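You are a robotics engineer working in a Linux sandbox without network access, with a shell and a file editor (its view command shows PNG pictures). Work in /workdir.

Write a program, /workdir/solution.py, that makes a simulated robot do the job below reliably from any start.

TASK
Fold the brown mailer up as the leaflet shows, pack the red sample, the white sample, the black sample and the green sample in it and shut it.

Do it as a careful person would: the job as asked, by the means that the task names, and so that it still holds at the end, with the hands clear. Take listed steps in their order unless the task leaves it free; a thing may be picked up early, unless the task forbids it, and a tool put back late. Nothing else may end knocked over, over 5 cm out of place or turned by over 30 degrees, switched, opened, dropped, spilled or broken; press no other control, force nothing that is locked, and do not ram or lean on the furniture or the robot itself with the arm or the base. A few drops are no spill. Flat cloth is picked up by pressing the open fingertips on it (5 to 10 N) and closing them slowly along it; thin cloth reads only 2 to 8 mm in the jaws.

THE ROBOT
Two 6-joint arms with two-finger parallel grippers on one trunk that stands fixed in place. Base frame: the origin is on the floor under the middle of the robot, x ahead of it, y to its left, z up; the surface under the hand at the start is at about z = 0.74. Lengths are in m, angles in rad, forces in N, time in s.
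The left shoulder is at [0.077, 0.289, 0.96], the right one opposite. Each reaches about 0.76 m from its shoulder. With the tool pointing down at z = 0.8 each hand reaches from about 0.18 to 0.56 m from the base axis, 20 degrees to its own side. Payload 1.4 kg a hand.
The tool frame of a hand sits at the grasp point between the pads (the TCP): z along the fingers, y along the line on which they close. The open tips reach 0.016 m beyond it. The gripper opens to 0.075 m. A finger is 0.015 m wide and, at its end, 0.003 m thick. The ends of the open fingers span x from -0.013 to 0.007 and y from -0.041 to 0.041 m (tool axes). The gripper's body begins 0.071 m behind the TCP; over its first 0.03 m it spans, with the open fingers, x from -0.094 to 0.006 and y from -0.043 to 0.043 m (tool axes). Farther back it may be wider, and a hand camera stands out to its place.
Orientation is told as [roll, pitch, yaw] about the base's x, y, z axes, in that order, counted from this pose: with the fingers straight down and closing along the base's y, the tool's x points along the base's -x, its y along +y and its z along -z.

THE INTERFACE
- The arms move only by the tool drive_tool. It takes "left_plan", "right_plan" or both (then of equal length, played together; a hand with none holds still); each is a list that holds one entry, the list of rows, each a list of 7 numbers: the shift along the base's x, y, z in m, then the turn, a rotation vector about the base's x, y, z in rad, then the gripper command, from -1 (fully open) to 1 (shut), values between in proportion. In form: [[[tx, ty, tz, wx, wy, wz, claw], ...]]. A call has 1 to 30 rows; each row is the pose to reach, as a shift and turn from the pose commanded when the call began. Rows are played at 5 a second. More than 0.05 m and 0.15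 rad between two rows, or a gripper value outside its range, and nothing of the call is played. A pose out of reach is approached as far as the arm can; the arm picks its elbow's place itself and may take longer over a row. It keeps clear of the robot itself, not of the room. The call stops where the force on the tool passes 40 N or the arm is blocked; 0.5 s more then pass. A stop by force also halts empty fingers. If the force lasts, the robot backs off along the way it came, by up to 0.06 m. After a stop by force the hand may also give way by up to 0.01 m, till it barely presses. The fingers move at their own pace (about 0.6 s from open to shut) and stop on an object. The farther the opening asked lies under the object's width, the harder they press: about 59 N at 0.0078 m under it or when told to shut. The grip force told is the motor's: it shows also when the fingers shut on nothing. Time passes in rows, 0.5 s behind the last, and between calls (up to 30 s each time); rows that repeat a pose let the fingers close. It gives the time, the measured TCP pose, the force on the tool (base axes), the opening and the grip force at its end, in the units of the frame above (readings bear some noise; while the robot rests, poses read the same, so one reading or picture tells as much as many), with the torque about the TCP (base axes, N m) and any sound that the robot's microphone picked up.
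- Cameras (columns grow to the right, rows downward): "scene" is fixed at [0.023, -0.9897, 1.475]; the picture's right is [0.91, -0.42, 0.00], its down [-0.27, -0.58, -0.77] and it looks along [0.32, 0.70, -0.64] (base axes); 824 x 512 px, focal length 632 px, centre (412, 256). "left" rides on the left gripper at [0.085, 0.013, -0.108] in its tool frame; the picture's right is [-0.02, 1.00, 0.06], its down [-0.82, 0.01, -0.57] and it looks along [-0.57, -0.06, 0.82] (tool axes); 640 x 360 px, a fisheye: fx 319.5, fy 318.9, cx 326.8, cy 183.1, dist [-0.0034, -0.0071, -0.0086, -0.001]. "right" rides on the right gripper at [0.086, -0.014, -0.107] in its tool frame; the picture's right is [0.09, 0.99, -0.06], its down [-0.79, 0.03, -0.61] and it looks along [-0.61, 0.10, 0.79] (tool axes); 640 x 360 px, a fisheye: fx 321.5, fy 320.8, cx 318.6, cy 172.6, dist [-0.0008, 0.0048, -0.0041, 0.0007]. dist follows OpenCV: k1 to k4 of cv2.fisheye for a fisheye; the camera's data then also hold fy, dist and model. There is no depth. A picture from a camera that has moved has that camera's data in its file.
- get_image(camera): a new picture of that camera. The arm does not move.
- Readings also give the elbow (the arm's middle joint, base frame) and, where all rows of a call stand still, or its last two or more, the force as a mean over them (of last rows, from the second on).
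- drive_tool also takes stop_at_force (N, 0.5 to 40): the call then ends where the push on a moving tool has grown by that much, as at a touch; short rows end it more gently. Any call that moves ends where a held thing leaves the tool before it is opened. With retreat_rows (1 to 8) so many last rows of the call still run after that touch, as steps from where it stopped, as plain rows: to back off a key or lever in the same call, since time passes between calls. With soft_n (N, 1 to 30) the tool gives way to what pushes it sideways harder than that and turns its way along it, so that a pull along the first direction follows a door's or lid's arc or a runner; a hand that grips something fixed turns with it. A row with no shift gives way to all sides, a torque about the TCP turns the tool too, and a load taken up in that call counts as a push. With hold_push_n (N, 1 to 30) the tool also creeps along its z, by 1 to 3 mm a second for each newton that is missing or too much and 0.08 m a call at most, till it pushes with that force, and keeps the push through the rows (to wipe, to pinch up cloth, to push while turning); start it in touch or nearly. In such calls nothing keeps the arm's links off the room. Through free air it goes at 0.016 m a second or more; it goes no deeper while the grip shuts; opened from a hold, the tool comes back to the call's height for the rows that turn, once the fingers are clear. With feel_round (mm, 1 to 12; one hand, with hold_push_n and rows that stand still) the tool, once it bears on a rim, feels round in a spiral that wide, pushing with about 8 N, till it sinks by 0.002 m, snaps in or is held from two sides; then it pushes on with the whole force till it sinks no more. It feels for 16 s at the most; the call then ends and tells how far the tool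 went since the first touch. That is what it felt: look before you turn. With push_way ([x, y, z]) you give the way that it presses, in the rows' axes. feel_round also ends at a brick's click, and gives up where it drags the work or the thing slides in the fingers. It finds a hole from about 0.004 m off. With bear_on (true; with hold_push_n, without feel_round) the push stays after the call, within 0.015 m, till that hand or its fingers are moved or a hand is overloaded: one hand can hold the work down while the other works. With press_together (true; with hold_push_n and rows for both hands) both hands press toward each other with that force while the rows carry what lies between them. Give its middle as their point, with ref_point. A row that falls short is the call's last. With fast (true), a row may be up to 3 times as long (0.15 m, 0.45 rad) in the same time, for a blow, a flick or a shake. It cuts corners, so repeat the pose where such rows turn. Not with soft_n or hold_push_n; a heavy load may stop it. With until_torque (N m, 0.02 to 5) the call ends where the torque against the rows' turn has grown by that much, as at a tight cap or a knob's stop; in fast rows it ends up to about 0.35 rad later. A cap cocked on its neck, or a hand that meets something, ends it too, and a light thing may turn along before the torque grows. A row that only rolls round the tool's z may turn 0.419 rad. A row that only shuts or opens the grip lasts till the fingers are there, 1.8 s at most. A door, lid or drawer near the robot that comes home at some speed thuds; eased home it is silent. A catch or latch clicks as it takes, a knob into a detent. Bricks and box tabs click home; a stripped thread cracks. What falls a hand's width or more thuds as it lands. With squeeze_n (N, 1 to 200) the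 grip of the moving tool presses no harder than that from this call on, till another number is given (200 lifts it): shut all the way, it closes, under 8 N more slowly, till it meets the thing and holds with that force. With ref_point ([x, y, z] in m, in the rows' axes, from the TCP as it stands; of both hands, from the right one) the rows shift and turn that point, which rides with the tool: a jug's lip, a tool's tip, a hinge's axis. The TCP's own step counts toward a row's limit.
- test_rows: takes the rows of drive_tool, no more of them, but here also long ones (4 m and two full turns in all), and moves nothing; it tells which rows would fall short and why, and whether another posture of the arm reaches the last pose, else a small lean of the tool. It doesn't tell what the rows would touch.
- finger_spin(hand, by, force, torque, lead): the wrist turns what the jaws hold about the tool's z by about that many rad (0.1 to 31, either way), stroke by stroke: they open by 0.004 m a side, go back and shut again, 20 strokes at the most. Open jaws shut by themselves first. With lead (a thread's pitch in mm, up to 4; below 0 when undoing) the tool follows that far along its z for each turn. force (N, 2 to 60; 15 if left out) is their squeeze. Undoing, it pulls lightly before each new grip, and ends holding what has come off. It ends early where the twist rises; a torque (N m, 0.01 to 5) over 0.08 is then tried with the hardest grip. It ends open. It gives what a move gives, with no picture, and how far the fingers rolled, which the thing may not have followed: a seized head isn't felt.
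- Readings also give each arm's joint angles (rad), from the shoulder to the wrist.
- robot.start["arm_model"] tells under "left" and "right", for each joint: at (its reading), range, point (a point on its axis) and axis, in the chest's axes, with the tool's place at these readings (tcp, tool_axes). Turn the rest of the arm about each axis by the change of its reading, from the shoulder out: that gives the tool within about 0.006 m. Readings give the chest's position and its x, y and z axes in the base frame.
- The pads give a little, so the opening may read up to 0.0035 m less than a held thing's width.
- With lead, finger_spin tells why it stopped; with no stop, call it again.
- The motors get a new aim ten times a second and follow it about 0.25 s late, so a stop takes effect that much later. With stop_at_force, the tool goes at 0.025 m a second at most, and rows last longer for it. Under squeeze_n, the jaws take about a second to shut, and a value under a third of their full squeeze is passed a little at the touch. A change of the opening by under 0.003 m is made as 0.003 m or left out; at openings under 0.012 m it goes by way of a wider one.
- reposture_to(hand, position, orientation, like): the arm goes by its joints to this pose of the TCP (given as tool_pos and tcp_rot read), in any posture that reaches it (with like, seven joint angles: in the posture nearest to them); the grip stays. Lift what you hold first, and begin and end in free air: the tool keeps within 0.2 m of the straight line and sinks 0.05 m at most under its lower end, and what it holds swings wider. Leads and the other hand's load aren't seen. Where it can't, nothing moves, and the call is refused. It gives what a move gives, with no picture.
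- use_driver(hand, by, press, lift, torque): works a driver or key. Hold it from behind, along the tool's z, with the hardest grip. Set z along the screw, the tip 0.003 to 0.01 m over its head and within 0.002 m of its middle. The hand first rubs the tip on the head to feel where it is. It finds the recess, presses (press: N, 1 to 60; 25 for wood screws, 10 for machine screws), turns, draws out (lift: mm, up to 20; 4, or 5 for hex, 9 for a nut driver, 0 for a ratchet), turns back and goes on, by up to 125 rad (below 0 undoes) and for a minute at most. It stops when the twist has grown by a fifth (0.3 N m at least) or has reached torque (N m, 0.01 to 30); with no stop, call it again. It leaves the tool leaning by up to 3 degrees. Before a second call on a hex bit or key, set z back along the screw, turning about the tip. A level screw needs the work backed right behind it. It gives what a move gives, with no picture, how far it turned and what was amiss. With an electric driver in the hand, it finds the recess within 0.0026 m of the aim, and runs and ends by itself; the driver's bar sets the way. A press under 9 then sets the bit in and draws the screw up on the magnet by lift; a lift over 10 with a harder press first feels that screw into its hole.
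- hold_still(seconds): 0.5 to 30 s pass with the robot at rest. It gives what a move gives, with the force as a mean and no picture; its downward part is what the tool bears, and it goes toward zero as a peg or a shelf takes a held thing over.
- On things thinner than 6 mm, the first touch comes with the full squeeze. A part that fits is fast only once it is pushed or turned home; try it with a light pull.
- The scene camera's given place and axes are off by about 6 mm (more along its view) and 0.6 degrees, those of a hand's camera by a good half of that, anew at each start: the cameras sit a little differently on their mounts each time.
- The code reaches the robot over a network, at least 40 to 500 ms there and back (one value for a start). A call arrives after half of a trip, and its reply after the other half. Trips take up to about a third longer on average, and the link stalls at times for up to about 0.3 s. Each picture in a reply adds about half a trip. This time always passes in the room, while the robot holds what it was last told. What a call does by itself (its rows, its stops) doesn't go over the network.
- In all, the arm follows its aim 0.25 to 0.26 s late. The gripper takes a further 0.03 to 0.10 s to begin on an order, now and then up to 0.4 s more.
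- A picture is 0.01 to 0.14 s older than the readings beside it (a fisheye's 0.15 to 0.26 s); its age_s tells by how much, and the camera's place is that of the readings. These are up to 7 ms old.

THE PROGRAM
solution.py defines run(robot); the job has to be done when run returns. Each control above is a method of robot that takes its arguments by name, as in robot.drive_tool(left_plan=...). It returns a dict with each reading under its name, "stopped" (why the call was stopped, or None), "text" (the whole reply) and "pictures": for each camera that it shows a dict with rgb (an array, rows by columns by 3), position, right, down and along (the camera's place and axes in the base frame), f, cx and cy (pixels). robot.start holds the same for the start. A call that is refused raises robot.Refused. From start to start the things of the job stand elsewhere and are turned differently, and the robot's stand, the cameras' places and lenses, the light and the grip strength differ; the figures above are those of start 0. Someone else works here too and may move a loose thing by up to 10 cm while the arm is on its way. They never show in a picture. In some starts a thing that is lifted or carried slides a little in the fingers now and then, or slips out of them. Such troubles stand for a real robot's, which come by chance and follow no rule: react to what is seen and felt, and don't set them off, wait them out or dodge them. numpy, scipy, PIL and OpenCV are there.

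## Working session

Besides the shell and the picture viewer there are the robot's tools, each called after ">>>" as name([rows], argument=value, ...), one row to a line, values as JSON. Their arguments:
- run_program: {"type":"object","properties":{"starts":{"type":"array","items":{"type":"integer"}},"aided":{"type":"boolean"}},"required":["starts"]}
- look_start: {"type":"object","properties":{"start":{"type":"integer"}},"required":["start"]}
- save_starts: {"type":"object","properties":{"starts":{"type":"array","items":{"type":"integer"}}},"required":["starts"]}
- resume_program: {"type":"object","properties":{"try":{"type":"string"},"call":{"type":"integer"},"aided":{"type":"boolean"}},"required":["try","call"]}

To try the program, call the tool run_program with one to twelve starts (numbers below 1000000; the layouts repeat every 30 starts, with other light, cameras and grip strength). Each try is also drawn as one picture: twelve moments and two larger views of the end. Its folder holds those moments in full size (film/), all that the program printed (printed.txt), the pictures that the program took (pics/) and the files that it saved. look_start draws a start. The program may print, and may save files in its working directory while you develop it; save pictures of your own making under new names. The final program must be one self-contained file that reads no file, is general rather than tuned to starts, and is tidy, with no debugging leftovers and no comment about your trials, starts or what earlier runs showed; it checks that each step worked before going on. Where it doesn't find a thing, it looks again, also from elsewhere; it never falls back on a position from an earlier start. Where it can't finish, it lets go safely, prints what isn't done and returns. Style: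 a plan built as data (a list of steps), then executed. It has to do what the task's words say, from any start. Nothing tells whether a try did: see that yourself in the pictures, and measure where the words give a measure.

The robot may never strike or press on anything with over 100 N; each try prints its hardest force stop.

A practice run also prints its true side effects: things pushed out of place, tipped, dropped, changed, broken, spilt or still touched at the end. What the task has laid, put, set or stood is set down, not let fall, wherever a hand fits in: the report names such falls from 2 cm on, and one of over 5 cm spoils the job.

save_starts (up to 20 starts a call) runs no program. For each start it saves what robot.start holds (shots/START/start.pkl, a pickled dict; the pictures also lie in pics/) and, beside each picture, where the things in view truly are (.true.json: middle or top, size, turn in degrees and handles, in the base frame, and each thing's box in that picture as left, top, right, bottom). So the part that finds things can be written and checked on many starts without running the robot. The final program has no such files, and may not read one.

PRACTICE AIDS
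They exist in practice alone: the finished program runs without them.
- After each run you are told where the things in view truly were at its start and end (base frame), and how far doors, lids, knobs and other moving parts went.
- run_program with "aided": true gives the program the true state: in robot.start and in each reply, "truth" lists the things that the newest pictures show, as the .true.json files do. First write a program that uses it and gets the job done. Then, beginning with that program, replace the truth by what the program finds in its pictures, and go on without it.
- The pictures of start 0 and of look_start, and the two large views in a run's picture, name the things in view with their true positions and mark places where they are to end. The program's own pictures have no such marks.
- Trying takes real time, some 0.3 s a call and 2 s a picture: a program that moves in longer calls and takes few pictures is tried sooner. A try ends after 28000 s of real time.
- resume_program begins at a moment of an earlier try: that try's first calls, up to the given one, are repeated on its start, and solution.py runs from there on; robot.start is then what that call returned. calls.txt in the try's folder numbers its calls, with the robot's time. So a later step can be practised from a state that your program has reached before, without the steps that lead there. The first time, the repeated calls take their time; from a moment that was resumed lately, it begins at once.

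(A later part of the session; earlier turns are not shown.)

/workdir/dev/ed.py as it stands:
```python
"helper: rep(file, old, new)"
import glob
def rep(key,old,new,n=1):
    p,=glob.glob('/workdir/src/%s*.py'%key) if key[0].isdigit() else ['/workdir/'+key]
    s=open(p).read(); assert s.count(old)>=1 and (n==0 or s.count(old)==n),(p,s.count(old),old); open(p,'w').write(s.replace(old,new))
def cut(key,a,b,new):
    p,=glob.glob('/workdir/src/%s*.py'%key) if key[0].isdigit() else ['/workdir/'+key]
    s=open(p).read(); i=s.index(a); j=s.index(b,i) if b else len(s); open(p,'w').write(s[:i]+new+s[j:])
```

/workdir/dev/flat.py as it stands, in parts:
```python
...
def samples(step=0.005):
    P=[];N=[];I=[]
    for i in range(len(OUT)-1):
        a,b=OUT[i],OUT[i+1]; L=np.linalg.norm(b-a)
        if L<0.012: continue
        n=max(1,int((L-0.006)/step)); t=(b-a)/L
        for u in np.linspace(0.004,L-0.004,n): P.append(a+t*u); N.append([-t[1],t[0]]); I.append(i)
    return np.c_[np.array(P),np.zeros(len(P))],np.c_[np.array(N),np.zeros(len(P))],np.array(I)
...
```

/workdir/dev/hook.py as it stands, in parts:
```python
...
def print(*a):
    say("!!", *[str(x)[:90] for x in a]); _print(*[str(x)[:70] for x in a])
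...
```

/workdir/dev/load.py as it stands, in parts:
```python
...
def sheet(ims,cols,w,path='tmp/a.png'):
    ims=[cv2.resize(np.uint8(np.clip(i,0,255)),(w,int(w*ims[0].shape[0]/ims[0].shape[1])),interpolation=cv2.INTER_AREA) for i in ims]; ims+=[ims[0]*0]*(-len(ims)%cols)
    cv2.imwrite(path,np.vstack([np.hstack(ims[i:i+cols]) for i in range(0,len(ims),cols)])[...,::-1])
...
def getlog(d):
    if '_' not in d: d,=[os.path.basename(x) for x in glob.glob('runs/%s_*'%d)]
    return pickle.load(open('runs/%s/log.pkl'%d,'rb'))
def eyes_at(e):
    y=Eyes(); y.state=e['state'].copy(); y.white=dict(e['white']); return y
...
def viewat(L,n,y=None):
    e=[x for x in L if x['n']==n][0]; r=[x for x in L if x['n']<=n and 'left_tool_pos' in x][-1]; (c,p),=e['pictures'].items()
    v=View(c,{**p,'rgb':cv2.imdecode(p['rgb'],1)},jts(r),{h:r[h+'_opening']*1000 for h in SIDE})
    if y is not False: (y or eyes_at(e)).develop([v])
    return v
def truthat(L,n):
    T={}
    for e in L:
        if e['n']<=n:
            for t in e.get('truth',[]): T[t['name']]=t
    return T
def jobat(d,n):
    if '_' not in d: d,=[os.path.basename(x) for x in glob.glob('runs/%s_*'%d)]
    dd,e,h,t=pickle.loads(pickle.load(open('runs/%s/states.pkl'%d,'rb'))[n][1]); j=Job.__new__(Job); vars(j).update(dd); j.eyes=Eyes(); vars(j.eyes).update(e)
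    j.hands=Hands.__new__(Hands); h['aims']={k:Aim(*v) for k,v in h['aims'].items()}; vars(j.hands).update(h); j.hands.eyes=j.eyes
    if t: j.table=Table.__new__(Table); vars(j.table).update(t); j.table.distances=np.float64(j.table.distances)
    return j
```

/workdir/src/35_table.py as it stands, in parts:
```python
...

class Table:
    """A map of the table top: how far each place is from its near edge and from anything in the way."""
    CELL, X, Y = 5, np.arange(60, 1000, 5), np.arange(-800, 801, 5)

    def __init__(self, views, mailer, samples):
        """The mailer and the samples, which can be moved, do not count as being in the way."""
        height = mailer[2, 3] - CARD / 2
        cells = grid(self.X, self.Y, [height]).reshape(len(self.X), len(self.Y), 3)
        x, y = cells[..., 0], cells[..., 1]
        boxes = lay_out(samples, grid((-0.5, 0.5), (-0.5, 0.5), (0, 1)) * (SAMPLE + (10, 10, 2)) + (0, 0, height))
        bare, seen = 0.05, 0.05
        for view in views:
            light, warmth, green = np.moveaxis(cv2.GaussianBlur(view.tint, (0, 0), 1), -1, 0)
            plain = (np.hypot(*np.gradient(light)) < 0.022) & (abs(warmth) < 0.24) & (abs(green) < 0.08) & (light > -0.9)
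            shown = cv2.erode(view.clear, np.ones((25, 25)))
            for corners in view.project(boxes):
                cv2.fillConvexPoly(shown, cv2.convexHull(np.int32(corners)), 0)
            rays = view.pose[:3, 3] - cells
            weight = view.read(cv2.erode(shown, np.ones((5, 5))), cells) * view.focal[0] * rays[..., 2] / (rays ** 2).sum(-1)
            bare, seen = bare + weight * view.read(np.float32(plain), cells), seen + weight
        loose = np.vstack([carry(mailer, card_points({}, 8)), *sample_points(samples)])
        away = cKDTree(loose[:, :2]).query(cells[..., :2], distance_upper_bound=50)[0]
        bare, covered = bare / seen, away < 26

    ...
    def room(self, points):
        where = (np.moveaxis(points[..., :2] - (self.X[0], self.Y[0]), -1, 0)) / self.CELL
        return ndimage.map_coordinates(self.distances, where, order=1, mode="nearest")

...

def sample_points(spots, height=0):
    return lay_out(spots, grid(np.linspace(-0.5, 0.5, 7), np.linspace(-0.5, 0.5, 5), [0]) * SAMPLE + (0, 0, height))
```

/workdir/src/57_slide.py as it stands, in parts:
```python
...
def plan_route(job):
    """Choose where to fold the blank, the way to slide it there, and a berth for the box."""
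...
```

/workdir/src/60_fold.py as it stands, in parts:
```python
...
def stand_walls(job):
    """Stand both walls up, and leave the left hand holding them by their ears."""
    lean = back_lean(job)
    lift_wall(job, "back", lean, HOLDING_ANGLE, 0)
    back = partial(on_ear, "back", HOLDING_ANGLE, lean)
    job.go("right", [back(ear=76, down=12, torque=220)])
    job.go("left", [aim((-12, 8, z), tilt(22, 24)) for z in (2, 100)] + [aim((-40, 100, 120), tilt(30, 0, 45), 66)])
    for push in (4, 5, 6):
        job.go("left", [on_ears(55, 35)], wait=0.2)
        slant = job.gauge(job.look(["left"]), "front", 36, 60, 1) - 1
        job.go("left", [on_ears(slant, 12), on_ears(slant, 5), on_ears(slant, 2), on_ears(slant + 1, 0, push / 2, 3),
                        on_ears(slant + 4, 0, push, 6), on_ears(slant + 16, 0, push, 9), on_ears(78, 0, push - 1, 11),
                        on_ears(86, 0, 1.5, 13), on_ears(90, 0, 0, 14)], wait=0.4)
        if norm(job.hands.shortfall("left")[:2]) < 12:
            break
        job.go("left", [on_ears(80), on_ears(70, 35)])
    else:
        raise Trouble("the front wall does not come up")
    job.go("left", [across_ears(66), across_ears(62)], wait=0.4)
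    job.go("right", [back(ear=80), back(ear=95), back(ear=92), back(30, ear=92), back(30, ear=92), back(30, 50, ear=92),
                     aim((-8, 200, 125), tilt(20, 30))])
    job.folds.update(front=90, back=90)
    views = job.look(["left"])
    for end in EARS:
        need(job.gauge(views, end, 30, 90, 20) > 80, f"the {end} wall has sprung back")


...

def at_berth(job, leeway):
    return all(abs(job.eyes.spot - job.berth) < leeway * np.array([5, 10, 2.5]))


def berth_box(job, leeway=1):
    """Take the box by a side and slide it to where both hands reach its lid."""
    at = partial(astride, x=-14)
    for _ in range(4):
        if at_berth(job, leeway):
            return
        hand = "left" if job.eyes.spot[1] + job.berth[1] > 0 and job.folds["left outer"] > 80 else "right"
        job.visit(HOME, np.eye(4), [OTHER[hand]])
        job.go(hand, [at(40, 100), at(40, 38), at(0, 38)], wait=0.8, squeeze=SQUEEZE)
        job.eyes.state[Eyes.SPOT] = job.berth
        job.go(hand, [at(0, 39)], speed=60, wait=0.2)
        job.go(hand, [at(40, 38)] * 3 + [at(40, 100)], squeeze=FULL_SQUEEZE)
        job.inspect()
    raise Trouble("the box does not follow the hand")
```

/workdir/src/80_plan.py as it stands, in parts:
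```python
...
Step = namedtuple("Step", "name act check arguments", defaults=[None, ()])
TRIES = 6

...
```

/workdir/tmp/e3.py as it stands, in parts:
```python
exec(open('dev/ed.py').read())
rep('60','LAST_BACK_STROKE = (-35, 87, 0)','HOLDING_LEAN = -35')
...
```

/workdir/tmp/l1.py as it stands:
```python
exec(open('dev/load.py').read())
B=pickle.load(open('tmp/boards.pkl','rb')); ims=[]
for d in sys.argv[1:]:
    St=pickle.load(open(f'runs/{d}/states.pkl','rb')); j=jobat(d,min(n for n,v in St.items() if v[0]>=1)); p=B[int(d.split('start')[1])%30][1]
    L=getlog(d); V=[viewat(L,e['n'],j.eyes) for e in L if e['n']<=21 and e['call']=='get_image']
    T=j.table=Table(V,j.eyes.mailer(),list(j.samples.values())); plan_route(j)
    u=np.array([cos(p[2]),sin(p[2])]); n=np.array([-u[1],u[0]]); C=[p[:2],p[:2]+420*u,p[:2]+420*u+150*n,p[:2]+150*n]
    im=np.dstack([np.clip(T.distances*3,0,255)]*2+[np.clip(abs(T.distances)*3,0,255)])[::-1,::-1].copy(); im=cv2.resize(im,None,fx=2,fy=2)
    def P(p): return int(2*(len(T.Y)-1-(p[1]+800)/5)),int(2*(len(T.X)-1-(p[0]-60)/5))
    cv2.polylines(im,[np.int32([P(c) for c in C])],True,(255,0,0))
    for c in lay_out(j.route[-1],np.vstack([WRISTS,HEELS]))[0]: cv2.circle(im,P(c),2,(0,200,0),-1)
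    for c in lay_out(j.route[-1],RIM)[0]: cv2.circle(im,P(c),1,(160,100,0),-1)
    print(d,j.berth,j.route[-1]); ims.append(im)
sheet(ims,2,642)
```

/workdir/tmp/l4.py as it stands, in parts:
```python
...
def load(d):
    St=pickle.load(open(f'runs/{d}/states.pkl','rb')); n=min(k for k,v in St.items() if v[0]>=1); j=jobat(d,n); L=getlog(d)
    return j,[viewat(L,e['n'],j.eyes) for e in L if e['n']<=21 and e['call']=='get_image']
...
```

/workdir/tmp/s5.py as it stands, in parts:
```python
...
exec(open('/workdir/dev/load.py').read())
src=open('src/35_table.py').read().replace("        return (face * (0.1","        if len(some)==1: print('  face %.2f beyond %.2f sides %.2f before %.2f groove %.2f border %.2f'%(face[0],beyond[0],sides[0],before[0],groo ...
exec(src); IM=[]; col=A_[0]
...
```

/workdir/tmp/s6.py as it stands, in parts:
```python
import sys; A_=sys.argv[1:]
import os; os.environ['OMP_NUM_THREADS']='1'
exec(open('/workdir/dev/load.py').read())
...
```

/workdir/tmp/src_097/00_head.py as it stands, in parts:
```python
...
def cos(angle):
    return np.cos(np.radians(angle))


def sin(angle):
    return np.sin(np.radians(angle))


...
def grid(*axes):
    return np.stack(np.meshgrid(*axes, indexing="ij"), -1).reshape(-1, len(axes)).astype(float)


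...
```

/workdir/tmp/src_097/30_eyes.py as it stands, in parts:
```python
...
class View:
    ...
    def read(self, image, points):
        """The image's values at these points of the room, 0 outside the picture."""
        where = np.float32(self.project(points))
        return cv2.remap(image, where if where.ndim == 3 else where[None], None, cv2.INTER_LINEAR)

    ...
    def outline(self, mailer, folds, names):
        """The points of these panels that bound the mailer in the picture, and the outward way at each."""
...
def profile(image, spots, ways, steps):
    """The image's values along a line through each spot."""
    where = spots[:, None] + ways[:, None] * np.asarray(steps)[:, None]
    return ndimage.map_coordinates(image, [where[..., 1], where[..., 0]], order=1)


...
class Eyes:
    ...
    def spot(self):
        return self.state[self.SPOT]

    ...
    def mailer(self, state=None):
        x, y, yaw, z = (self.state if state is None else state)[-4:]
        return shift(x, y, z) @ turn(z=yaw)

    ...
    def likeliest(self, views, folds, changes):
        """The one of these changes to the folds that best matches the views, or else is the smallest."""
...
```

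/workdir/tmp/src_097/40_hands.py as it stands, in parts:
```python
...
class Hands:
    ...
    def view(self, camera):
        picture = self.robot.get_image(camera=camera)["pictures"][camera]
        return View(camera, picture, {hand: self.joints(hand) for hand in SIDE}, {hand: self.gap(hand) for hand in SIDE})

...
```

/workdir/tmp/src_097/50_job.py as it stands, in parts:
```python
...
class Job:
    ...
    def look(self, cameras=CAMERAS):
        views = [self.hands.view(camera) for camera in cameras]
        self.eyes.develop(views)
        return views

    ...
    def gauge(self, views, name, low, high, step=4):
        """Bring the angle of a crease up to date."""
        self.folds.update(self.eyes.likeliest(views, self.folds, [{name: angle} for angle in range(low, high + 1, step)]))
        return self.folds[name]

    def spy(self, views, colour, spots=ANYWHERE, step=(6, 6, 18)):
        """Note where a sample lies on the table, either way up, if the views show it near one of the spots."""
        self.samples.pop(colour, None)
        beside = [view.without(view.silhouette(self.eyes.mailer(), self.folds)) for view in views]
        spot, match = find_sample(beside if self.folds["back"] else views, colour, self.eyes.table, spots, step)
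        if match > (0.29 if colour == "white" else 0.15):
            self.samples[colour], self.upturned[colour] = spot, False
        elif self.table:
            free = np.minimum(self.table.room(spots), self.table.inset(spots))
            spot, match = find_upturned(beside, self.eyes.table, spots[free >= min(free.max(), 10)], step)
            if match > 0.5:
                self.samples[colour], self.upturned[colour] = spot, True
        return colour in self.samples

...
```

View /workdir/tmp/a.png

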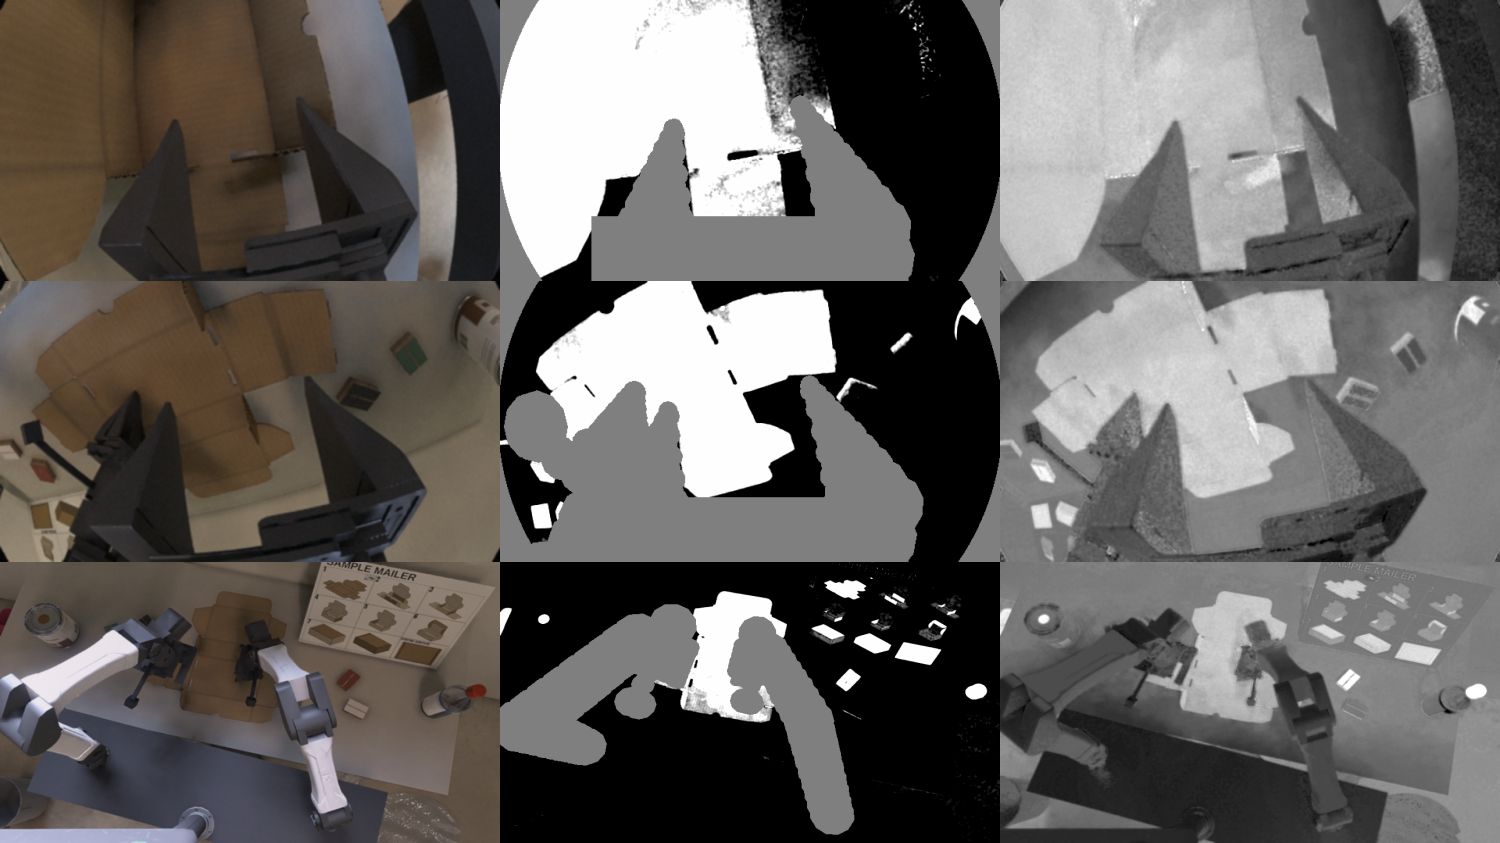

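```bash
cd /workdir && cat dev/build; ls dev; cat dev/hook.py 2>/dev/null | head -80
```

```text
#!/usr/bin/env python
"build [final] [last=N] [first=N] [from=RUNDIR:CALL] [extra.py ...]"
import sys,glob,pickle,zlib,base64,os
os.chdir('/workdir'); A=dict(a.split('=') for a in sys.argv[1:] if '=' in a)
s=''.join(open(f).read() for f in sorted(glob.glob('src/[0-9]*.py')))
if 'final' not in sys.argv:
    blob,first,n=None,0,0
    if 'from' in A:
        d,n=A['from'].split(':'); n=int(n); d,=glob.glob('runs/%s*'%d) if '_' not in d else ['runs/'+d]; first,b=pickle.load(open(d+'/states.pkl','rb'))[n]; blob=base64.b64encode(zlib.compress(b)).decode(); print('resume',d,n,'step',first)
    s+='\n_BLOB,_FIRST,_LAST,_N0=%r,%d,%s,%d\n'%(blob,int(A.get('first',first)),int(A['last'])+1 if 'last' in A else None,n)+open('dev/hook.py').read()+''.join(open(a).read() for a in sys.argv[1:] if a.endswith('.py'))
compile(s,'solution.py','exec'); open('solution.py','w').write(s)
base0.py
base1.py
base2.py
board.py
build
draw.py
dry.py
dry2.py
e1.py
e10.py
e11.py
e12.py
e2.py
e3.py
e4.py
e5.py
e6.py
e7.py
e8.py
e9.py
ed.py
flat.py
hook.py
kin.py
lid.py
load.py
mk
model.py
mont.py
moved.py
o
peek.py
pics
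prim.py
res.py
shape.py
tr
util.py
x1.py
x2.py
x3.py
x4.py
zoom.py


# ================================================================ development hook
import pickle as _pk, base64 as _b64, time as _time, zlib as _z, traceback as _tb
np.set_printoptions(precision=1, suppress=True, linewidth=200)
_OUT = []
def say(*a):
    _OUT.append(" ".join(map(str, a))); open("out.txt", "w").write("\n".join(_OUT) + "\n")
_print = print
def print(*a):
    say("!!", *[str(x)[:90] for x in a]); _print(*[str(x)[:70] for x in a])
_ABBR = {"front wall": "F", "back wall": "B", "lid": "LID", "tuck flap": "TK"}
for _h in SIDE:
    for _k, _v in (("lid wing", "W"), ("front ear", "fe"), ("back ear", "be"), ("outer wall", "O"), ("wall top", "T"), ("inner wall", "I")):
        _ABBR[f"{_h} {_k}"] = _h[0] + _v
class _Spy:
    def __init__(s, robot):
        s.r, s.start, s.Refused, s.n, s.T, s.age, s.log, s.t = robot, robot.start, robot.Refused, _N0, {}, {}, [], 0; s.note("start", {**robot.start, "text": ""})
    def note(s, name, d):
        for t in d.get("truth", []): s.T[t["name"]] = t; s.age[t["name"]] = s.n
        s.t = d.get("time_s", s.t)
        e = {k: v for k, v in d.items() if k not in ("pictures", "arm_model")}; e["n"] = s.n; e["call"] = name
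        e["where"] = " ".join([f.name for f in _tb.extract_stack() if "solution" in f.filename and f.name not in ("note", "g", "play", "move", "go", "view", "run", "carry_out", "<listcomp>", "<dictcomp>")][-1:])
        e["pictures"] = {c: {**p, "rgb": cv2.imencode(".jpg", np.uint8(p["rgb"]), [1, 97, cv2.IMWRITE_JPEG_SAMPLING_FACTOR, cv2.IMWRITE_JPEG_SAMPLING_FACTOR_444])[1]} for c, p in (d.get("pictures") or {}).items()}
        j = getattr(s, "job", None)
        if j: e.update(state=j.eyes.state.copy(), folds=dict(j.folds), white=dict(j.eyes.white))
        s.log.append(e)
        for line in d.get("text", "").split("\n"):
            if re.search("heard|leant|out of reach|stopped in", line): say("   #%d" % s.n, line[:80])
    def __getattr__(s, name):
        f = getattr(s.r, name)
        def g(**k):
            d = f(**k); s.n += 1; s.note(name, d); return d
        return g
def _true(job, name="brown mailer"):
    t = job.hands.robot.T.get(name)
    return None if t is None else np.r_[np.multiply(t["centre"][:2], 1000), wrap(t["yaw"] + 90 * (name == "brown mailer")), t["centre"][2] * 1000]
def _status(job, tag):
    r = job.hands.robot; t = _true(job); o = "#%d %.0fs %s | %s" % (r.n, r.t, tag, np.int32(np.round(job.eyes.state[-4:])))
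    if t is not None and r.n - r.age["brown mailer"] < 4: d = job.eyes.state[-4:] - t; d[2] = wrap(d[2]); o += " err%s" % d
    A = {a: round(r.T["brown mailer " + k]["now"]) for k, a in _ABBR.items() if r.n - r.age.get("brown mailer " + k, -9) < 4}
    o += "".join(" %s%d" % (a, v) for a, v in A.items() if abs(v - _SEEN.get(a, 0)) > 2)
    _SEEN.update({a: v for a, v in A.items() if abs(v - _SEEN.get(a, 0)) > 2}); say(o)
_SEEN = {}
def peek(job, tag, cameras=("scene",)):
    for c in cameras: job.hands.robot.get_image(camera=c)
    _status(job, "  ." + tag + " g%.0f/%.0f" % (job.hands.gap("left"), job.hands.gap("right")))
def _wrap(cls, name, after):
    f = getattr(cls, name)
    def g(self, *a, **k):
        out = f(self, *a, **k); after(self, out, *a, **k); return out
    setattr(cls, name, g)
def _after_spy(job, out, views, colour, *a, **k):
    t = _true(job, colour + " sample"); s = job.samples.get(colour)
    if not out or t is None or norm(s[:2] - t[:2]) > 8 or abs(wrap(s[2] - t[2], 180)) > 5: say("   spy", colour, out, s, "true", t)
def _after_fit(eyes, out, *a, **k):
    if out < 0.7: say("   fit %.2f" % out, eyes.spot)
def _after_gauge(job, out, views, name, *a, **k):
    key = {"front": "front wall", "back": "back wall", "flap": "tuck flap"}.get(name, name.replace("outer", "outer wall").replace("top", "wall top").replace("inner", "inner wall").replace("wing", "lid wing"))
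    t = job.hands.robot.T.get("brown mailer " + key)
    if t is None or abs(t["now"] - out) > 6: say("   gauge", name, out, "true", t and t["now"])
_wrap(Job, "spy", _after_spy); _wrap(Eyes, "fit", _after_fit); _wrap(Job, "gauge", _after_gauge)
def _freeze(job):
    d = {k: v for k, v in vars(job).items() if k not in ("eyes", "hands", "table")}
    h = {k: v for k, v in vars(job.hands).items() if k not in ("robot", "eyes", "reading")}; h["aims"] = {k: tuple(v) for k, v in h["aims"].items()}
    t = job.table and {k: np.float16(v) if k == "distances" else v for k, v in vars(job.table).items() if k != "bare"}
    return _pk.dumps((d, vars(job.eyes), h, t))
def _thaw(job, blob):
    d, e, h, t = _pk.loads(blob); vars(job).update(d); vars(job.eyes).update(e); job.hands.move({k: [Aim(*v)] for k, v in h["aims"].items()})
    if t: job.table = Table.__new__(Table); vars(job.table).update(t); job.table.distances = np.float64(job.table.distances)
_STATES = {}
def mark(job, index):
    _STATES[job.hands.robot.n] = index, _freeze(job)
class _Halt(BaseException): pass
_Job0, _plan0, _carry0, _run0 = Job, make_plan, carry_out, run
def Job(robot):
    job = robot.job = _Job0(robot)
    if _BLOB: _thaw(job, _z.decompress(_b64.b64decode(_BLOB)))
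    return job
def make_plan():
```

```bash
cd /workdir && cat > tmp/g3.py <<'E'
exec(open('/workdir/dev/load.py').read())
out=[]
for d in sorted(glob.glob('runs/0[6-9]*')+glob.glob('runs/1*')):
    try: L=getlog(d[5:])
    except Exception: continue
    for i,e in enumerate(L):
        if e['call']=='get_image' and L[i-1].get('where')=='stand_walls' and e['folds']['front']<70:
            t=truthat(L,e['n']).get('brown mailer front wall')
            if t: out.append((d[5:],e['n'],t['now'],[L[i-1]|{'pictures':{}},e])); break
pickle.dump(out,open('tmp/front.pkl','wb')); print(len(out))
E
python tmp/g3.py; cat > tmp/g4.py <<'E'
exec(open('/workdir/dev/load.py').read())
C=pickle.load(open('tmp/front.pkl','rb')); R=[]
for d,n,t,L in C:
    y=eyes_at(L[1]); v=viewat(L,n,y); f=L[1]['folds']
    a=y.likeliest([v],f,[{'front':a} for a in range(36,61)])['front']
    def contrast(angle):
        _,spots,outward=v.outline(y.mailer(),{**f,'front':angle},['front'])
        inner,outer=(profile(v.tint[...,1],spots,outward,way*np.arange(1,8)).mean(1) for way in (-1,1))
        return ((inner-outer)*profile(v.clear,spots,outward,[-7,7]).prod(1)).sum()
    b=max(range(36,61),key=contrast)
    R.append((f['front']-t,a-t,b-t,t))
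R=np.array(R)
for k,nm in enumerate(['pred','old','edge','true']): print(nm,np.percentile(R[:,k],[0,2,10,50,90,98,100]),[C[i][0] for i in np.argsort(-abs(R[:,k]-np.median(R[:,k])))[:3]])
E
python tmp/g4.py
```

```text
93
pred [-2.8 -2.8 -0.3  0.1  1.   2.1  2.5] ['081_start4', '083_start4', '080_start4']
old [-4.8 -4.  -1.2  1.7  4.   5.  16.1] ['100_start151', '081_start4', '080_start4']
edge [-9.6 -5.  -3.2  0.7  2.9  3.8  4.6] ['076_start26', '080_start4', '081_start4']
true [43.  43.2 43.4 45.5 48.7 52.8 52.8] ['081_start4', '083_start4', '080_start4']
```

```bash
cd /workdir && cp -r src tmp/src_100 && cat > tmp/e.py <<'E'
exec(open('dev/ed.py').read())
rep('60','''        slant = job.gauge(job.look(["left"]), "front", 36, 60, 1) - 1
''','''        expected = round(job.folds["front"])
        slant = job.gauge(job.look(["left"]), "front", expected - 3, expected + 3, 1) - 1
''')
rep('50','''        if match > (0.29 if colour == "white" else 0.15):
''','''        if match > (0.15 if colour != "white" else 0.22 if len(views) == 1 else 0.29):
''')
rep('80','TRIES = 6','TRIES = 8')
E
python tmp/e.py; cat tmp/w7.py; for r in 092 094 096 097 100; do echo $r; grep -h "10 stand the walls" runs/${r}_*/out.txt | grep -o "rT[0-9]* rI[0-9]*" | tr '\n' ';'; echo;  grep -h "11 lock the left" runs/${r}_*/out.txt | grep -o "lT[0-9]* lI[0-9]*" | tr '\n' ';'; echo; done; grep -v "^#.* [4-9] " runs/100_start171/out.txt | cut -c1-200
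```

```text
import sys; A_=sys.argv[1:]
exec(open('/workdir/dev/load.py').read())
for d in sorted(sum([glob.glob('runs/%s*'%a) for a in A_],[])):
    L=getlog(d[5:]); TT={}; o=d[5:].replace('start',''); k=0
    for i,e in enumerate(L):
        for t in e.get('truth',[]): TT[t['name']]=t
        g=lambda n:TT['brown mailer '+n]['now']
        if e.get('where')=='roll_side' and L[i-1].get('where')=='look' and e['folds']['right outer']<80:
            y=eyes_at(e); M=TT['brown mailer']; M=shift(*np.multiply(M['centre'],1e3))@turn(z=M['yaw']+90)
            for x in [x for x in L[i-5:i-1] if "left_tcp_rot" in x]:
                P=inv(M)@y.tool('left',jts(x)['left']); o+=' [x%.0f z%.0f r%.1f g%.0f]'%(*carry(P,(-16,0,-3.3))[::2],atan(P[2,1],abs(P[0,1])),x['left_opening']*1e3)
            o+=' F%.1f B%.1f O%.0f'%(g('front wall'),g('back wall'),g('right outer wall'))
        if e.get('where')=='roll_side': k+=1
        if 'click' in e.get('text',''): o+=' click@%d'%k; k=0
    print(o)
092
rT81 rI98;rT82 rI97;rT81 rI98;rT84 rI95;rT82 rI97;rT83 rI96;rT85 rI94;rT82 rI98;rT84 rI95;rT82 rI97;rT82 rI97;rT83 rI96;
lT83 lI96;lT86 lI93;lT84 lI96;lT84 lI95;lT84 lI96;lT85 lI94;lT82 lI97;lT85 lI94;lT86 lI93;lT87 lI93;lT86 lI93;lT80 lI99;
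094
rT90 rI90;rT91 rI89;rT89 rI90;rT90 rI90;rT90 rI89;rT50 rI18;rT90 rI90;rT90 rI89;rT90 rI90;rT91 rI89;rT87 rI92;
lT89 lI90;lT90 lI90;lT90 lI89;lT90 lI90;lT90 lI90;lT90 lI90;lT90 lI90;lT90 lI89;lT90 lI90;lT89 lI90;
096


097
rT89 rI90;rT90 rI90;rT90 rI90;rT85 rI94;rT90 rI89;rT90 rI89;rT91 rI89;rT90 rI90;rT90 rI90;rT89 rI90;rT90 rI89;rT90 rI90;
lT90 lI90;lT90 lI89;lT90 lI90;lT90 lI89;lT89 lI90;lT90 lI90;lT90 lI90;lT89 lI90;lT90 lI89;lT91 lI88;lT90 lI90;lT90 lI89;
100
rT90 rI90;rT90 rI89;rT90 rI90;rT22 rI28;rT88 rI91;rT90 rI90;rT88 rI91;rT90 rI89;rT90 rI90;rT88 rI91;rT91 rI88;rT84 rI95;
lT90 lI89;lT90 lI90;lT90 lI89;lT89 lI90;lT90 lI89;lT91 lI89;lT90 lI89;lT90 lI89;lT90 lI89;lT90 lI89;lT90 lI89;
#21 29s 0 find the mailer and the  | [389  19 -17 744] err[ 1.2 -0.3 -0.4  2.2]
#43 104s 1 move samples out of the  | [389  19 -17 744] err[ 1.2 -0.3 -0.4  2.2]
#50 114s 2 slide the mailer between | [393  -6  -5 744] err[ 0.8  0.2 -0.2  2.2]
#68 145s 3 look at the mailer close | [393  -5  -5 744] err[ 1.1  0.8 -0.2  1.9]
   gauge left top 24 true 16.0
   #102 stopped in row 8 (right hand): the force on the tool passed its limit at 40 N (t
!! fold the right back ear: stopped in row 8 (right hand): the force on the tool passed its l
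   gauge right top 24 true 16.9
   #162 heard: click, click
#169 424s 10 stand the walls up and l | [396  -7  -5 744] err[ 1.6  0.4 -0.1  1.9] F90 rO90 rT84 rI95
   #175 heard: click, click
#182 459s 11 lock the left side | [397  -7  -6 744] err[ 1.7  0.6 -0.6  1.9] lO90 lT90 lI89
#190 476s 12 set the box straight for | [381 -10  -2 744] err[1.7 0.8 0.4 1.9]
   spy red False None true [ 376.  319. -161.  750.]
!! pack the red sample: the red sample is not where it was seen
#236 563s 13 pack the red sample | [378  -3  -3 744] err[ 1.2  0.3 -0.3  1.9]
#265 622s 14 pack the white sample | [376 -10  -2 744] err[1.7 0.4 0.2 1.9]
#294 680s 15 pack the black sample | [374 -13  -1 744] err[1.6 0.5 0.5 1.9]
#323 738s 16 pack the green sample | [372 -10  -1 744] err[ 1.4  1.  -0.4  1.9]
!! set the box straight for shutting: the box does not follow the hand
!! set the box straight for shutting: the box does not follow the hand
!! set the box straight for shutting: the box does not follow the hand
!! set the box straight for shutting: the box does not follow the hand
!! set the box straight for shutting: the box does not follow the hand
!! set the box straight for shutting: the box does not follow the hand
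#545 1217s 17 set the box straight for | [371 -13  -2 744] err[1.8 1.  0.4 1.9] B90 rT80 rI99
!! Not done: set the box straight for shutting; fold the wings and the flap; shut the lid
real 1590s cpu 48s
```

```bash
cd /workdir && for a in "100_start171 156 164" "100_start164 0 0" "097_start139 0 0" "100_start150 0 0"; do set -- $a; n=$(grep -m1 "heard: click" runs/$1/out.txt | grep -o "#[0-9]*" | tr -d '#'); echo $1; dev/tr $1 $((n-5)) $((n+2)) w | cut -c1-200; done
```

```text
100_start171

157 stand_wal R 368,-205,127 g0  | M(393,-8,742,-6,0) F92
159 roll_side R 378,-97,69 g72  | rT66 rI25 rO90 rbe90
160 roll_side R 397,-99,8 g34 F-2,1,6  | rI66 rT92
161 roll_side R 398,-108,11 g8 F-3,-1,7  | rI109 rT71 lbe94
162 roll_side R 396,-109,7 g9 F-3,0,20 heard: click, click | rI99 rT81
163 roll_side R 397,-107,7 g13 F-2,1,18  | rI96
164 leave_sid R 406,-104,86 g30  | rT84
100_start164

168 roll_side R 372,-59,70 g72  | rT66 rI24 rO90 rfe90 rbe90
169 roll_side R 392,-61,10 g33 F-4,1,9  | rI76 rT82
170 roll_side R 393,-72,12 g8 F-1,-1,4  | rI108 rT72
171 roll_side R 391,-71,8 g9 F-3,-1,19  | rI104 rT77
172 roll_side R 391,-70,7 g13 F-1,2,18 heard: click, click | rI92 rT87
173 leave_sid R 400,-68,86 g30  |
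174 lock_firs L 373,213,121 g0  |
097_start139

198 stand_wal R 369,-198,124 g0  | F92
200 roll_side R 378,-89,68 g72  | rI19 rT80 rO82 rfe89 rbe89
201 roll_side L 397,75,60 g62 F-1,0,20 R 399,-91,8 g35 F-1,1,8  | rI60 rO89 rT97 B89
202 roll_side R 401,-100,12 g8  | rI111 rT69
203 roll_side R 400,-101,8 g9 F-1,1,15 heard: click, click | rI100 rT80
204 roll_side R 400,-99,8 g13 F0,0,15  | rI94 rT85
205 leave_sid R 406,-98,84 g30  |
100_start150

140 roll_side R 381,-84,70 g73  | rT66 rI25 rO90 rfe90 rbe90
141 roll_side R 403,-83,8 g34 F-3,1,13  | rI58 rT99 B89
142 roll_side R 403,-94,11 g8 F-2,0,4  | M(390,8,741,0,0) rI110 rT70
143 roll_side R 403,-96,9 g9 F-6,2,22  | rI103 rT77
144 roll_side R 403,-94,8 g13 F-4,0,21 heard: click, click | rI90 rT90
145 leave_sid R 409,-91,87 g30  |
146 lock_firs L 366,188,120 g0  |
```

```bash
cd /workdir && cat > tmp/e.py <<'E'
exec(open('dev/ed.py').read())
rep('60','''    at = partial(astride, x=-14)
    for _ in range(4):
        if at_berth(job, leeway):
            return
''','''    for slides in range(5):
        if at_berth(job, leeway + max(slides - 1, 0) / 3):
            return
        at = partial(astride, x=np.clip(CLEAR_OF_TRUNK - min(job.eyes.spot[0], job.berth[0]), -14, 22))
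''')
rep('60','''def at_berth(job, leeway):''','''CLEAR_OF_TRUNK = 372  # the least x in the room for fingers astride a side


def at_berth(job, leeway):''')
E
python tmp/e.py; ls -d runs/*_start{21,51,111,141,171,15,45,105,135,165} 2>/dev/null | tr '\n' ' '; python tmp/l1.py 100_start171 097_start141; cp tmp/a.png tmp/b.png; dev/pics 100_start171 4-21 raw; python - <<'E'
import cv2,numpy as np
a=cv2.imread('/workdir/tmp/a.png'); b=cv2.imread('/workdir/tmp/b.png'); b=cv2.resize(b,(a.shape[1],int(b.shape[0]*a.shape[1]/b.shape[1]))); cv2.imwrite('/workdir/tmp/a.png',np.vstack([a,b]))
E
```

```text
runs/049_start15 runs/064_start15 runs/065_start15 runs/070_start15 runs/071_start15 runs/072_start15 runs/073_start15 runs/074_start21 runs/084_start51 runs/085_start45 runs/090_start105 runs/090_start111 runs/091_start111 runs/094_start135 runs/095_start135 runs/096_start135 runs/097_start141 runs/098_start141 runs/099_start141 runs/100_start165 runs/100_start171 100_start171 [380. -18.  -2.] [390.  -6.  -4.]
097_start141 [382.  18.  -2.] [390.  60.  -4.]
```

View /workdir/tmp/a.png

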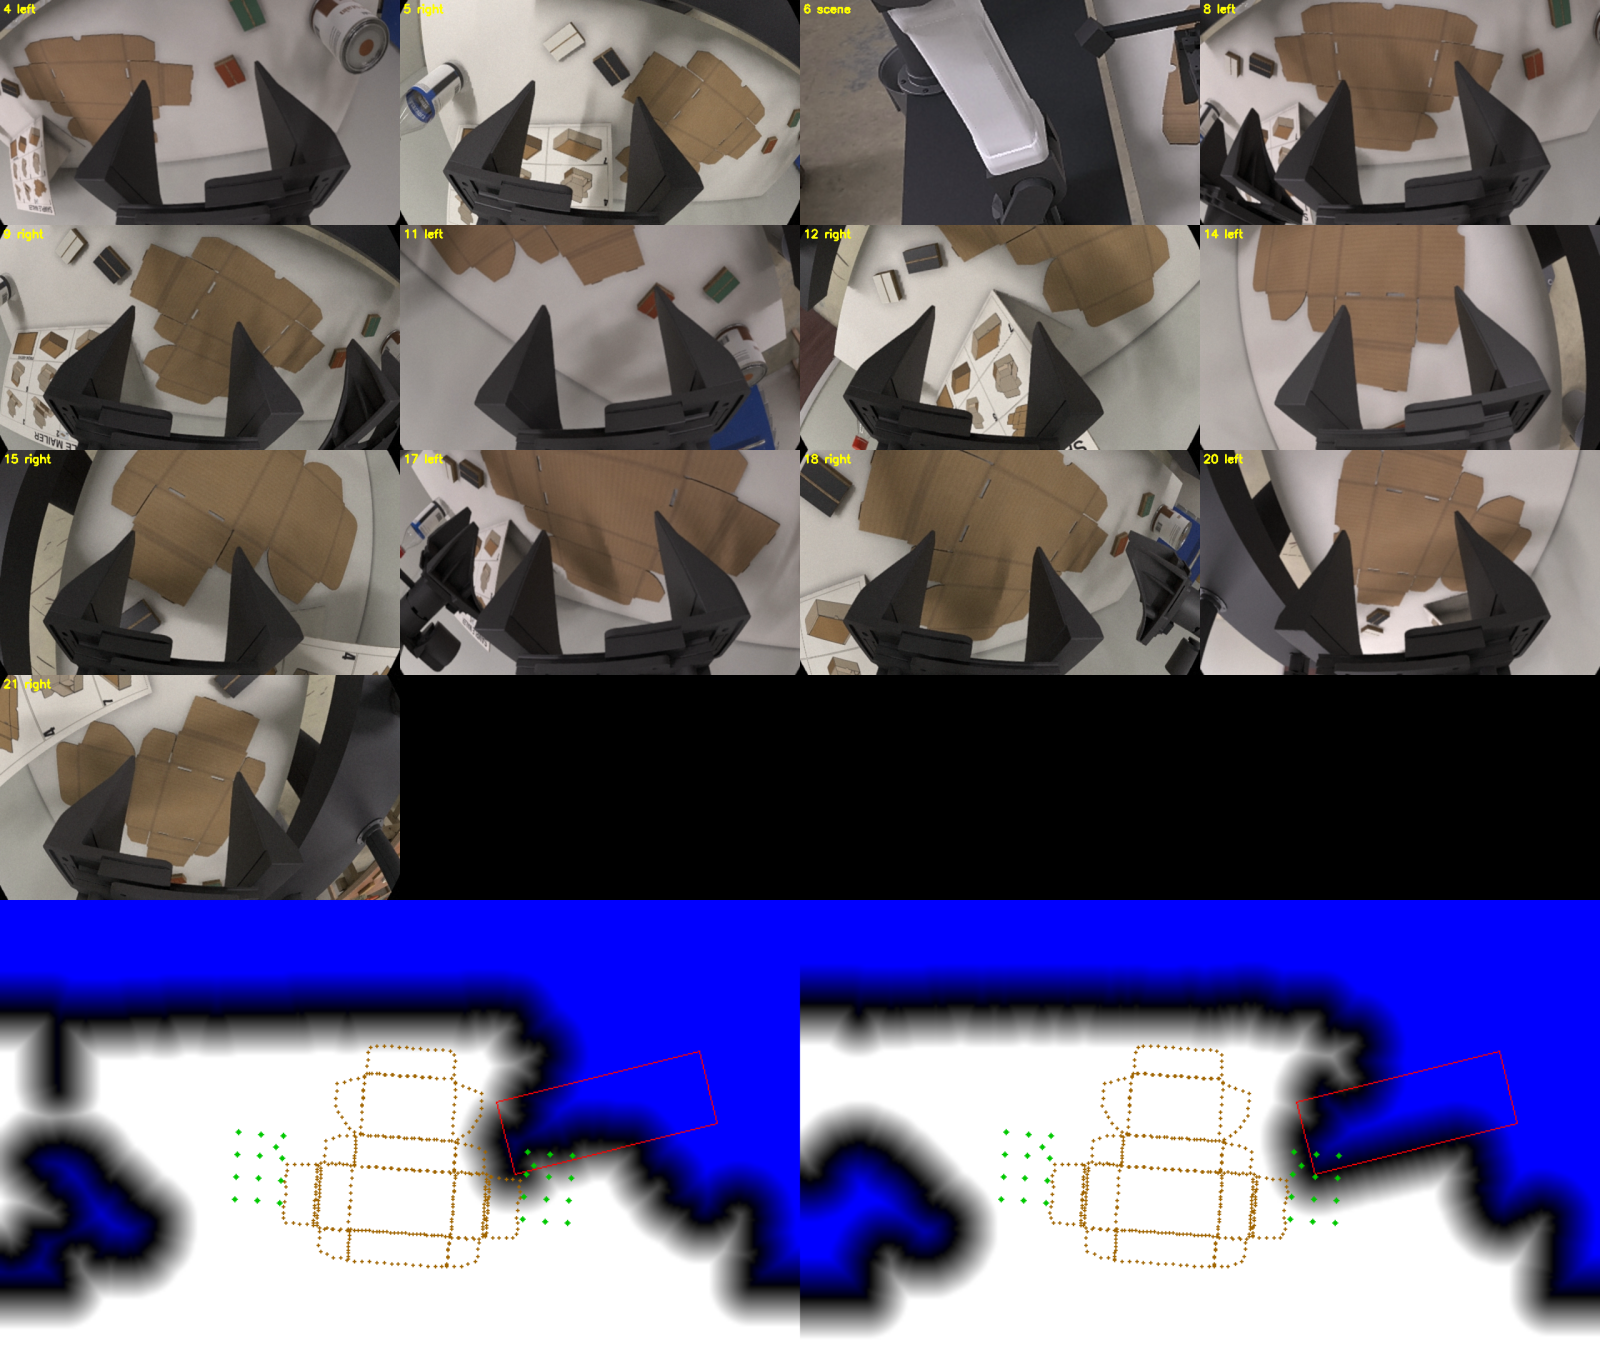

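```bash
cd /workdir && cat > tmp/l6.py <<'E'
import sys; A_=sys.argv[1:]
import os; os.environ['OMP_NUM_THREADS']='1'
exec(open('/workdir/dev/load.py').read())
cv2.setNumThreads(1)
B=pickle.load(open('tmp/boards.pkl','rb')); D={}
for d in sorted(glob.glob('runs/0[6-9]*')+glob.glob('runs/1*')):
    if os.path.exists(d+'/out.txt') and ' 0 find the mailer and the' in open(d+'/out.txt').read() and 'Not done: find' not in open(d+'/out.txt').read(): D[int(d.split('start')[1])]=d[5:]
src=open('src/35_table.py').read(); src=src[src.index('class Table'):src.index('def sample_points')]
VAR={'now':[]}
exec(open('tmp/var.py').read())
K={}
for k,reps in VAR.items():
    s=src
    for a,b in reps: assert a in s,a; s=s.replace(a,b)
    g=dict(globals()); exec(s,g); K[k]=g['Table']
def one(s):
    d=D[s]; St=pickle.load(open(f'runs/{d}/states.pkl','rb')); n=min(n for n,v in St.items() if v[0]>=1); j=jobat(d,n); p=B[s%30][1] if s%30 in B else None
    L=getlog(d); V=[viewat(L,e['n'],j.eyes) for e in L if e['n']<=n and e['call']=='get_image'][:13]; o=[]
    for k,T in K.items():
        T=j.table=T(V,j.eyes.mailer(),list(j.samples.values())); plan_route(j)
        u=np.array([cos(p[2]),sin(p[2])]); r=T.room(p[:2]+u*np.array([[0],[50],[100]]))
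        o.append([*r,(T.room(grid(range(260,640,10),range(-450,451,10)))>0).mean()*100,*j.route[-1],*j.berth,p[0],p[1],T.near])
    return o
from multiprocessing import Pool
S=sorted((s for s in D if not A_ or str(s%30) in A_),key=lambda s:(s%30,s)); R=np.array(Pool().map(one,S)); pickle.dump((S,list(K),R),open('tmp/l6.pkl','wb'))
for i,k in enumerate(K):
    X=R[:,i]; near=X[:,10]<600
    print(k,'corner',np.percentile(X[near,0],[10,50,90,100]),'edge',np.percentile(X[near,1:3],[10,50,90,100]),'free lost',np.percentile(R[:,0,3]-X[:,3],[50,90,100]),'near',np.percentile(X[:,12]-R[:,0,12],[0,50,100]))
    if i: print('   ',' '.join('%d(%d):%s>%s'%(s,s%30,','.join('%d'%v for v in a[4:7]),','.join('%d'%v for v in b[4:7])) for s,a,b in zip(S,R[:,0],X) if any(abs(a[4:7]-b[4:7])>(8,18,4))))
E
cat > tmp/var.py <<'E'
for n in (3,5,7): VAR['er%d'%n]=[("view.read(np.float32(plain), cells)","view.read(cv2.erode(np.float32(plain), np.ones((%d, %d))), cells)"%(n,n))]
E
time python tmp/l6.py
```

```text
now corner [-7.  -3.   6.6 58.4] edge [-9.1 -2.5 16.9 36.9] free lost [0. 0. 0.] near [0. 0. 0.]
er3 corner [-9.3 -6.   0.8 13.5] edge [-13.1  -9.1  -4.2   0.2] free lost [0.5 1.7 3.1] near [-70.   0.  30.]
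    13(13):402,0,-4>390,-66,0 105(15):378,-30,0>378,0,0 171(21):390,-6,-4>390,66,-4 119(29):390,0,-4>390,24,-4
er5 corner [-12.   -7.8  -4.1  13.5] edge [-16.2 -12.4  -7.6  -1.1] free lost [0.8 2.2 3.9] near [-35.   0.  40.]
    13(13):402,0,-4>390,-66,2 104(14):390,18,-4>390,42,-4 171(21):390,-6,-4>386,60,-2 83(23):406,30,0>402,60,-6
er7 corner [-13.5  -9.8  -6.1  13.5] edge [-18.2 -14.4  -9.4  -4.2] free lost [1.1 2.5 4.4] near [-30.   0.  60.]
    13(13):402,0,-4>390,-66,0 104(14):390,18,-4>390,42,-4 171(21):390,-6,-4>390,66,-4
real	2m5.352s
user	3m57.708s
sys	0m5.767s
```

```bash
cd /workdir && python - <<'E'
import pickle,numpy as np
S,K,R=pickle.load(open('tmp/l6.pkl','rb'))
for l in range(30):
    print(l,'  '.join('%d: %s b%d n%d/%d'%(s,','.join('%d'%v for v in r[2,4:7]),r[2,8],r[0,12],r[2,12]) for s,r in zip(S,R) if s%30==l))
E
cat > tmp/e.py <<'E'
exec(open('dev/ed.py').read())
rep('35',"""            shown = cv2.erode(view.clear, np.ones((25, 25)))
""","""            plain, shown = cv2.erode(np.float32(plain), np.ones((5, 5))), cv2.erode(view.clear, np.ones((25, 25)))
""")
rep('35',"view.read(np.float32(plain), cells)","view.read(plain, cells)")
E
python tmp/e.py; ls -d runs/*_start{13,83,104,43,103,133}
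```

```text
0 0: 390,18,0 b18 n165/170  30: 390,18,0 b18 n170/170  120: 390,12,0 b12 n170/195  150: 390,18,0 b18 n170/170
1 1: 390,66,4 b0 n175/175  31: 390,72,4 b0 n175/175  121: 390,66,4 b0 n175/175  151: 390,72,4 b0 n240/240
2 2: 378,72,0 b0 n230/230  122: 378,66,0 b0 n225/230  152: 378,72,0 b0 n230/230
3 3: 390,0,0 b0 n245/245  33: 390,0,0 b0 n245/245  63: 390,0,0 b0 n245/245  123: 390,0,0 b0 n245/245  153: 390,-30,-4 b0 n245/245
4 4: 378,72,0 b0 n235/200  34: 378,72,0 b0 n160/165  64: 378,72,0 b0 n160/165  124: 378,66,0 b-6 n160/165  154: 378,72,0 b0 n160/160
5 5: 390,0,0 b0 n260/260  35: 390,0,0 b0 n260/260  125: 390,0,0 b0 n260/260  155: 390,0,0 b0 n260/260
6 6: 386,0,0 b0 n200/205  36: 390,0,0 b0 n200/200  126: 390,0,0 b0 n205/215  156: 390,6,0 b6 n205/205
7 7: 390,0,0 b0 n220/220  37: 390,0,0 b0 n220/220  127: 390,0,0 b0 n220/220
8 8: 390,6,-2 b6 n175/175  128: 390,0,-2 b0 n175/175
9 9: 390,30,2 b0 n250/250  129: 390,30,2 b0 n250/255
10 10: 390,0,0 b0 n240/240  100: 390,0,0 b0 n240/240  130: 390,0,0 b0 n240/240
11 11: 402,0,-2 b0 n290/290  101: 398,-6,-2 b0 n290/290  131: 398,-6,-2 b0 n290/290
12 12: 390,24,2 b6 n195/200  102: 390,24,2 b6 n200/200  132: 390,24,2 b6 n200/200
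13 13: 390,-66,2 b-24 n275/275  43: 390,-72,0 b-24 n275/275  103: 390,0,0 b0 n275/275  133: 390,0,0 b0 n275/275
14 14: 386,36,-2 b6 n150/190  44: 386,42,-2 b6 n155/155  104: 390,42,-4 b18 n150/155  134: 386,42,-2 b0 n150/155  164: 386,36,-2 b0 n150/150
15 15: 378,0,0 b0 n140/165  45: 378,18,0 b0 n135/140  105: 378,-12,0 b0 n135/135  135: 378,0,0 b0 n135/165  165: 378,0,0 b6 n140/140
16 16: 398,72,6 b12 n270/270  46: 398,72,6 b18 n270/270  106: 390,72,4 b24 n270/270  136: 398,72,6 b12 n270/270
17 17: 402,6,2 b0 n295/295  107: 402,0,2 b0 n290/295  137: 402,6,2 b0 n295/295
18 18: 390,0,0 b0 n205/205  48: 390,0,0 b0 n205/205  108: 390,0,0 b0 n205/205  138: 390,0,0 b0 n205/205
19 19: 390,0,0 b0 n210/210  109: 390,0,0 b0 n210/205  139: 390,0,0 b0 n210/210
20 20: 390,0,0 b0 n235/235  50: 390,0,0 b0 n230/235  110: 390,0,0 b0 n230/235  140: 390,0,0 b0 n230/235
21 21: 390,60,-4 b18 n195/200  51: 390,60,-4 b18 n175/175  111: 390,60,-4 b24 n175/175  141: 390,60,-4 b18 n175/175  171: 386,60,-2 b18 n195/195
22 22: 398,24,2 b0 n280/280  112: 398,24,2 b0 n280/280  142: 398,24,2 b0 n280/280
23 23: 386,0,0 b0 n185/190  53: 386,0,0 b0 n185/190  83: 402,60,-6 b0 n185/195  113: 390,6,0 b6 n190/190  143: 390,6,0 b6 n185/185
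24 24: 378,54,0 b24 n220/220  114: 378,54,0 b24 n220/220  144: 378,42,0 b24 n220/220
25 25: 378,54,0 b0 n235/235  55: 378,42,0 b0 n235/235  115: 378,48,0 b0 n235/235  145: 378,54,0 b0 n235/235
26 26: 390,0,0 b0 n270/275  56: 390,0,0 b0 n270/270  116: 390,0,0 b0 n270/270  146: 390,0,0 b0 n270/275
27 27: 390,42,4 b0 n200/200  117: 390,48,2 b0 n200/200  147: 390,48,2 b0 n200/200
28 28: 390,60,4 b0 n205/205  58: 390,66,4 b0 n205/205  118: 390,66,4 b0 n205/205  148: 390,66,4 b0 n205/205
29 29: 390,0,-4 b0 n190/205  59: 390,12,-4 b12 n190/190  119: 390,0,-4 b0 n190/190  149: 390,12,-4 b18 n190/190
runs/071_start13
runs/085_start43
runs/085_start83
runs/090_start103
runs/090_start104
runs/094_start133
```

```bash
cd /workdir && python tmp/l1.py 071_start13 085_start43 094_start133 085_start83 100_start153 097_start136; cp tmp/a.png tmp/b.png; python - <<'E'
exec(open('/workdir/dev/load.py').read())
ims=[]
for d in '071_start13 085_start43 085_start83 100_start153'.split():
    L=getlog(d); ims+=[viewat(L,n,False).rgb for n in (4,5)]
sheet(ims,4,321)
a=cv2.imread('/workdir/tmp/a.png'); b=cv2.imread('/workdir/tmp/b.png'); b=cv2.resize(b,(a.shape[1],int(b.shape[0]*a.shape[1]/b.shape[1]))); cv2.imwrite('/workdir/tmp/a.png',np.vstack([a,b]))
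E
```

```text
071_start13 [390. -24.   2.] [390. -66.   2.]
085_start43 [390. -24.   0.] [390. -72.   0.]
094_start133 [390.   0.   0.] [390.   0.   0.]
085_start83 [386.   0.   0.] [402.  60.  -6.]
100_start153 [390.   0.   0.] [390. -30.  -4.]
097_start136 [386.  12.  -2.] [398.  72.   6.]
```

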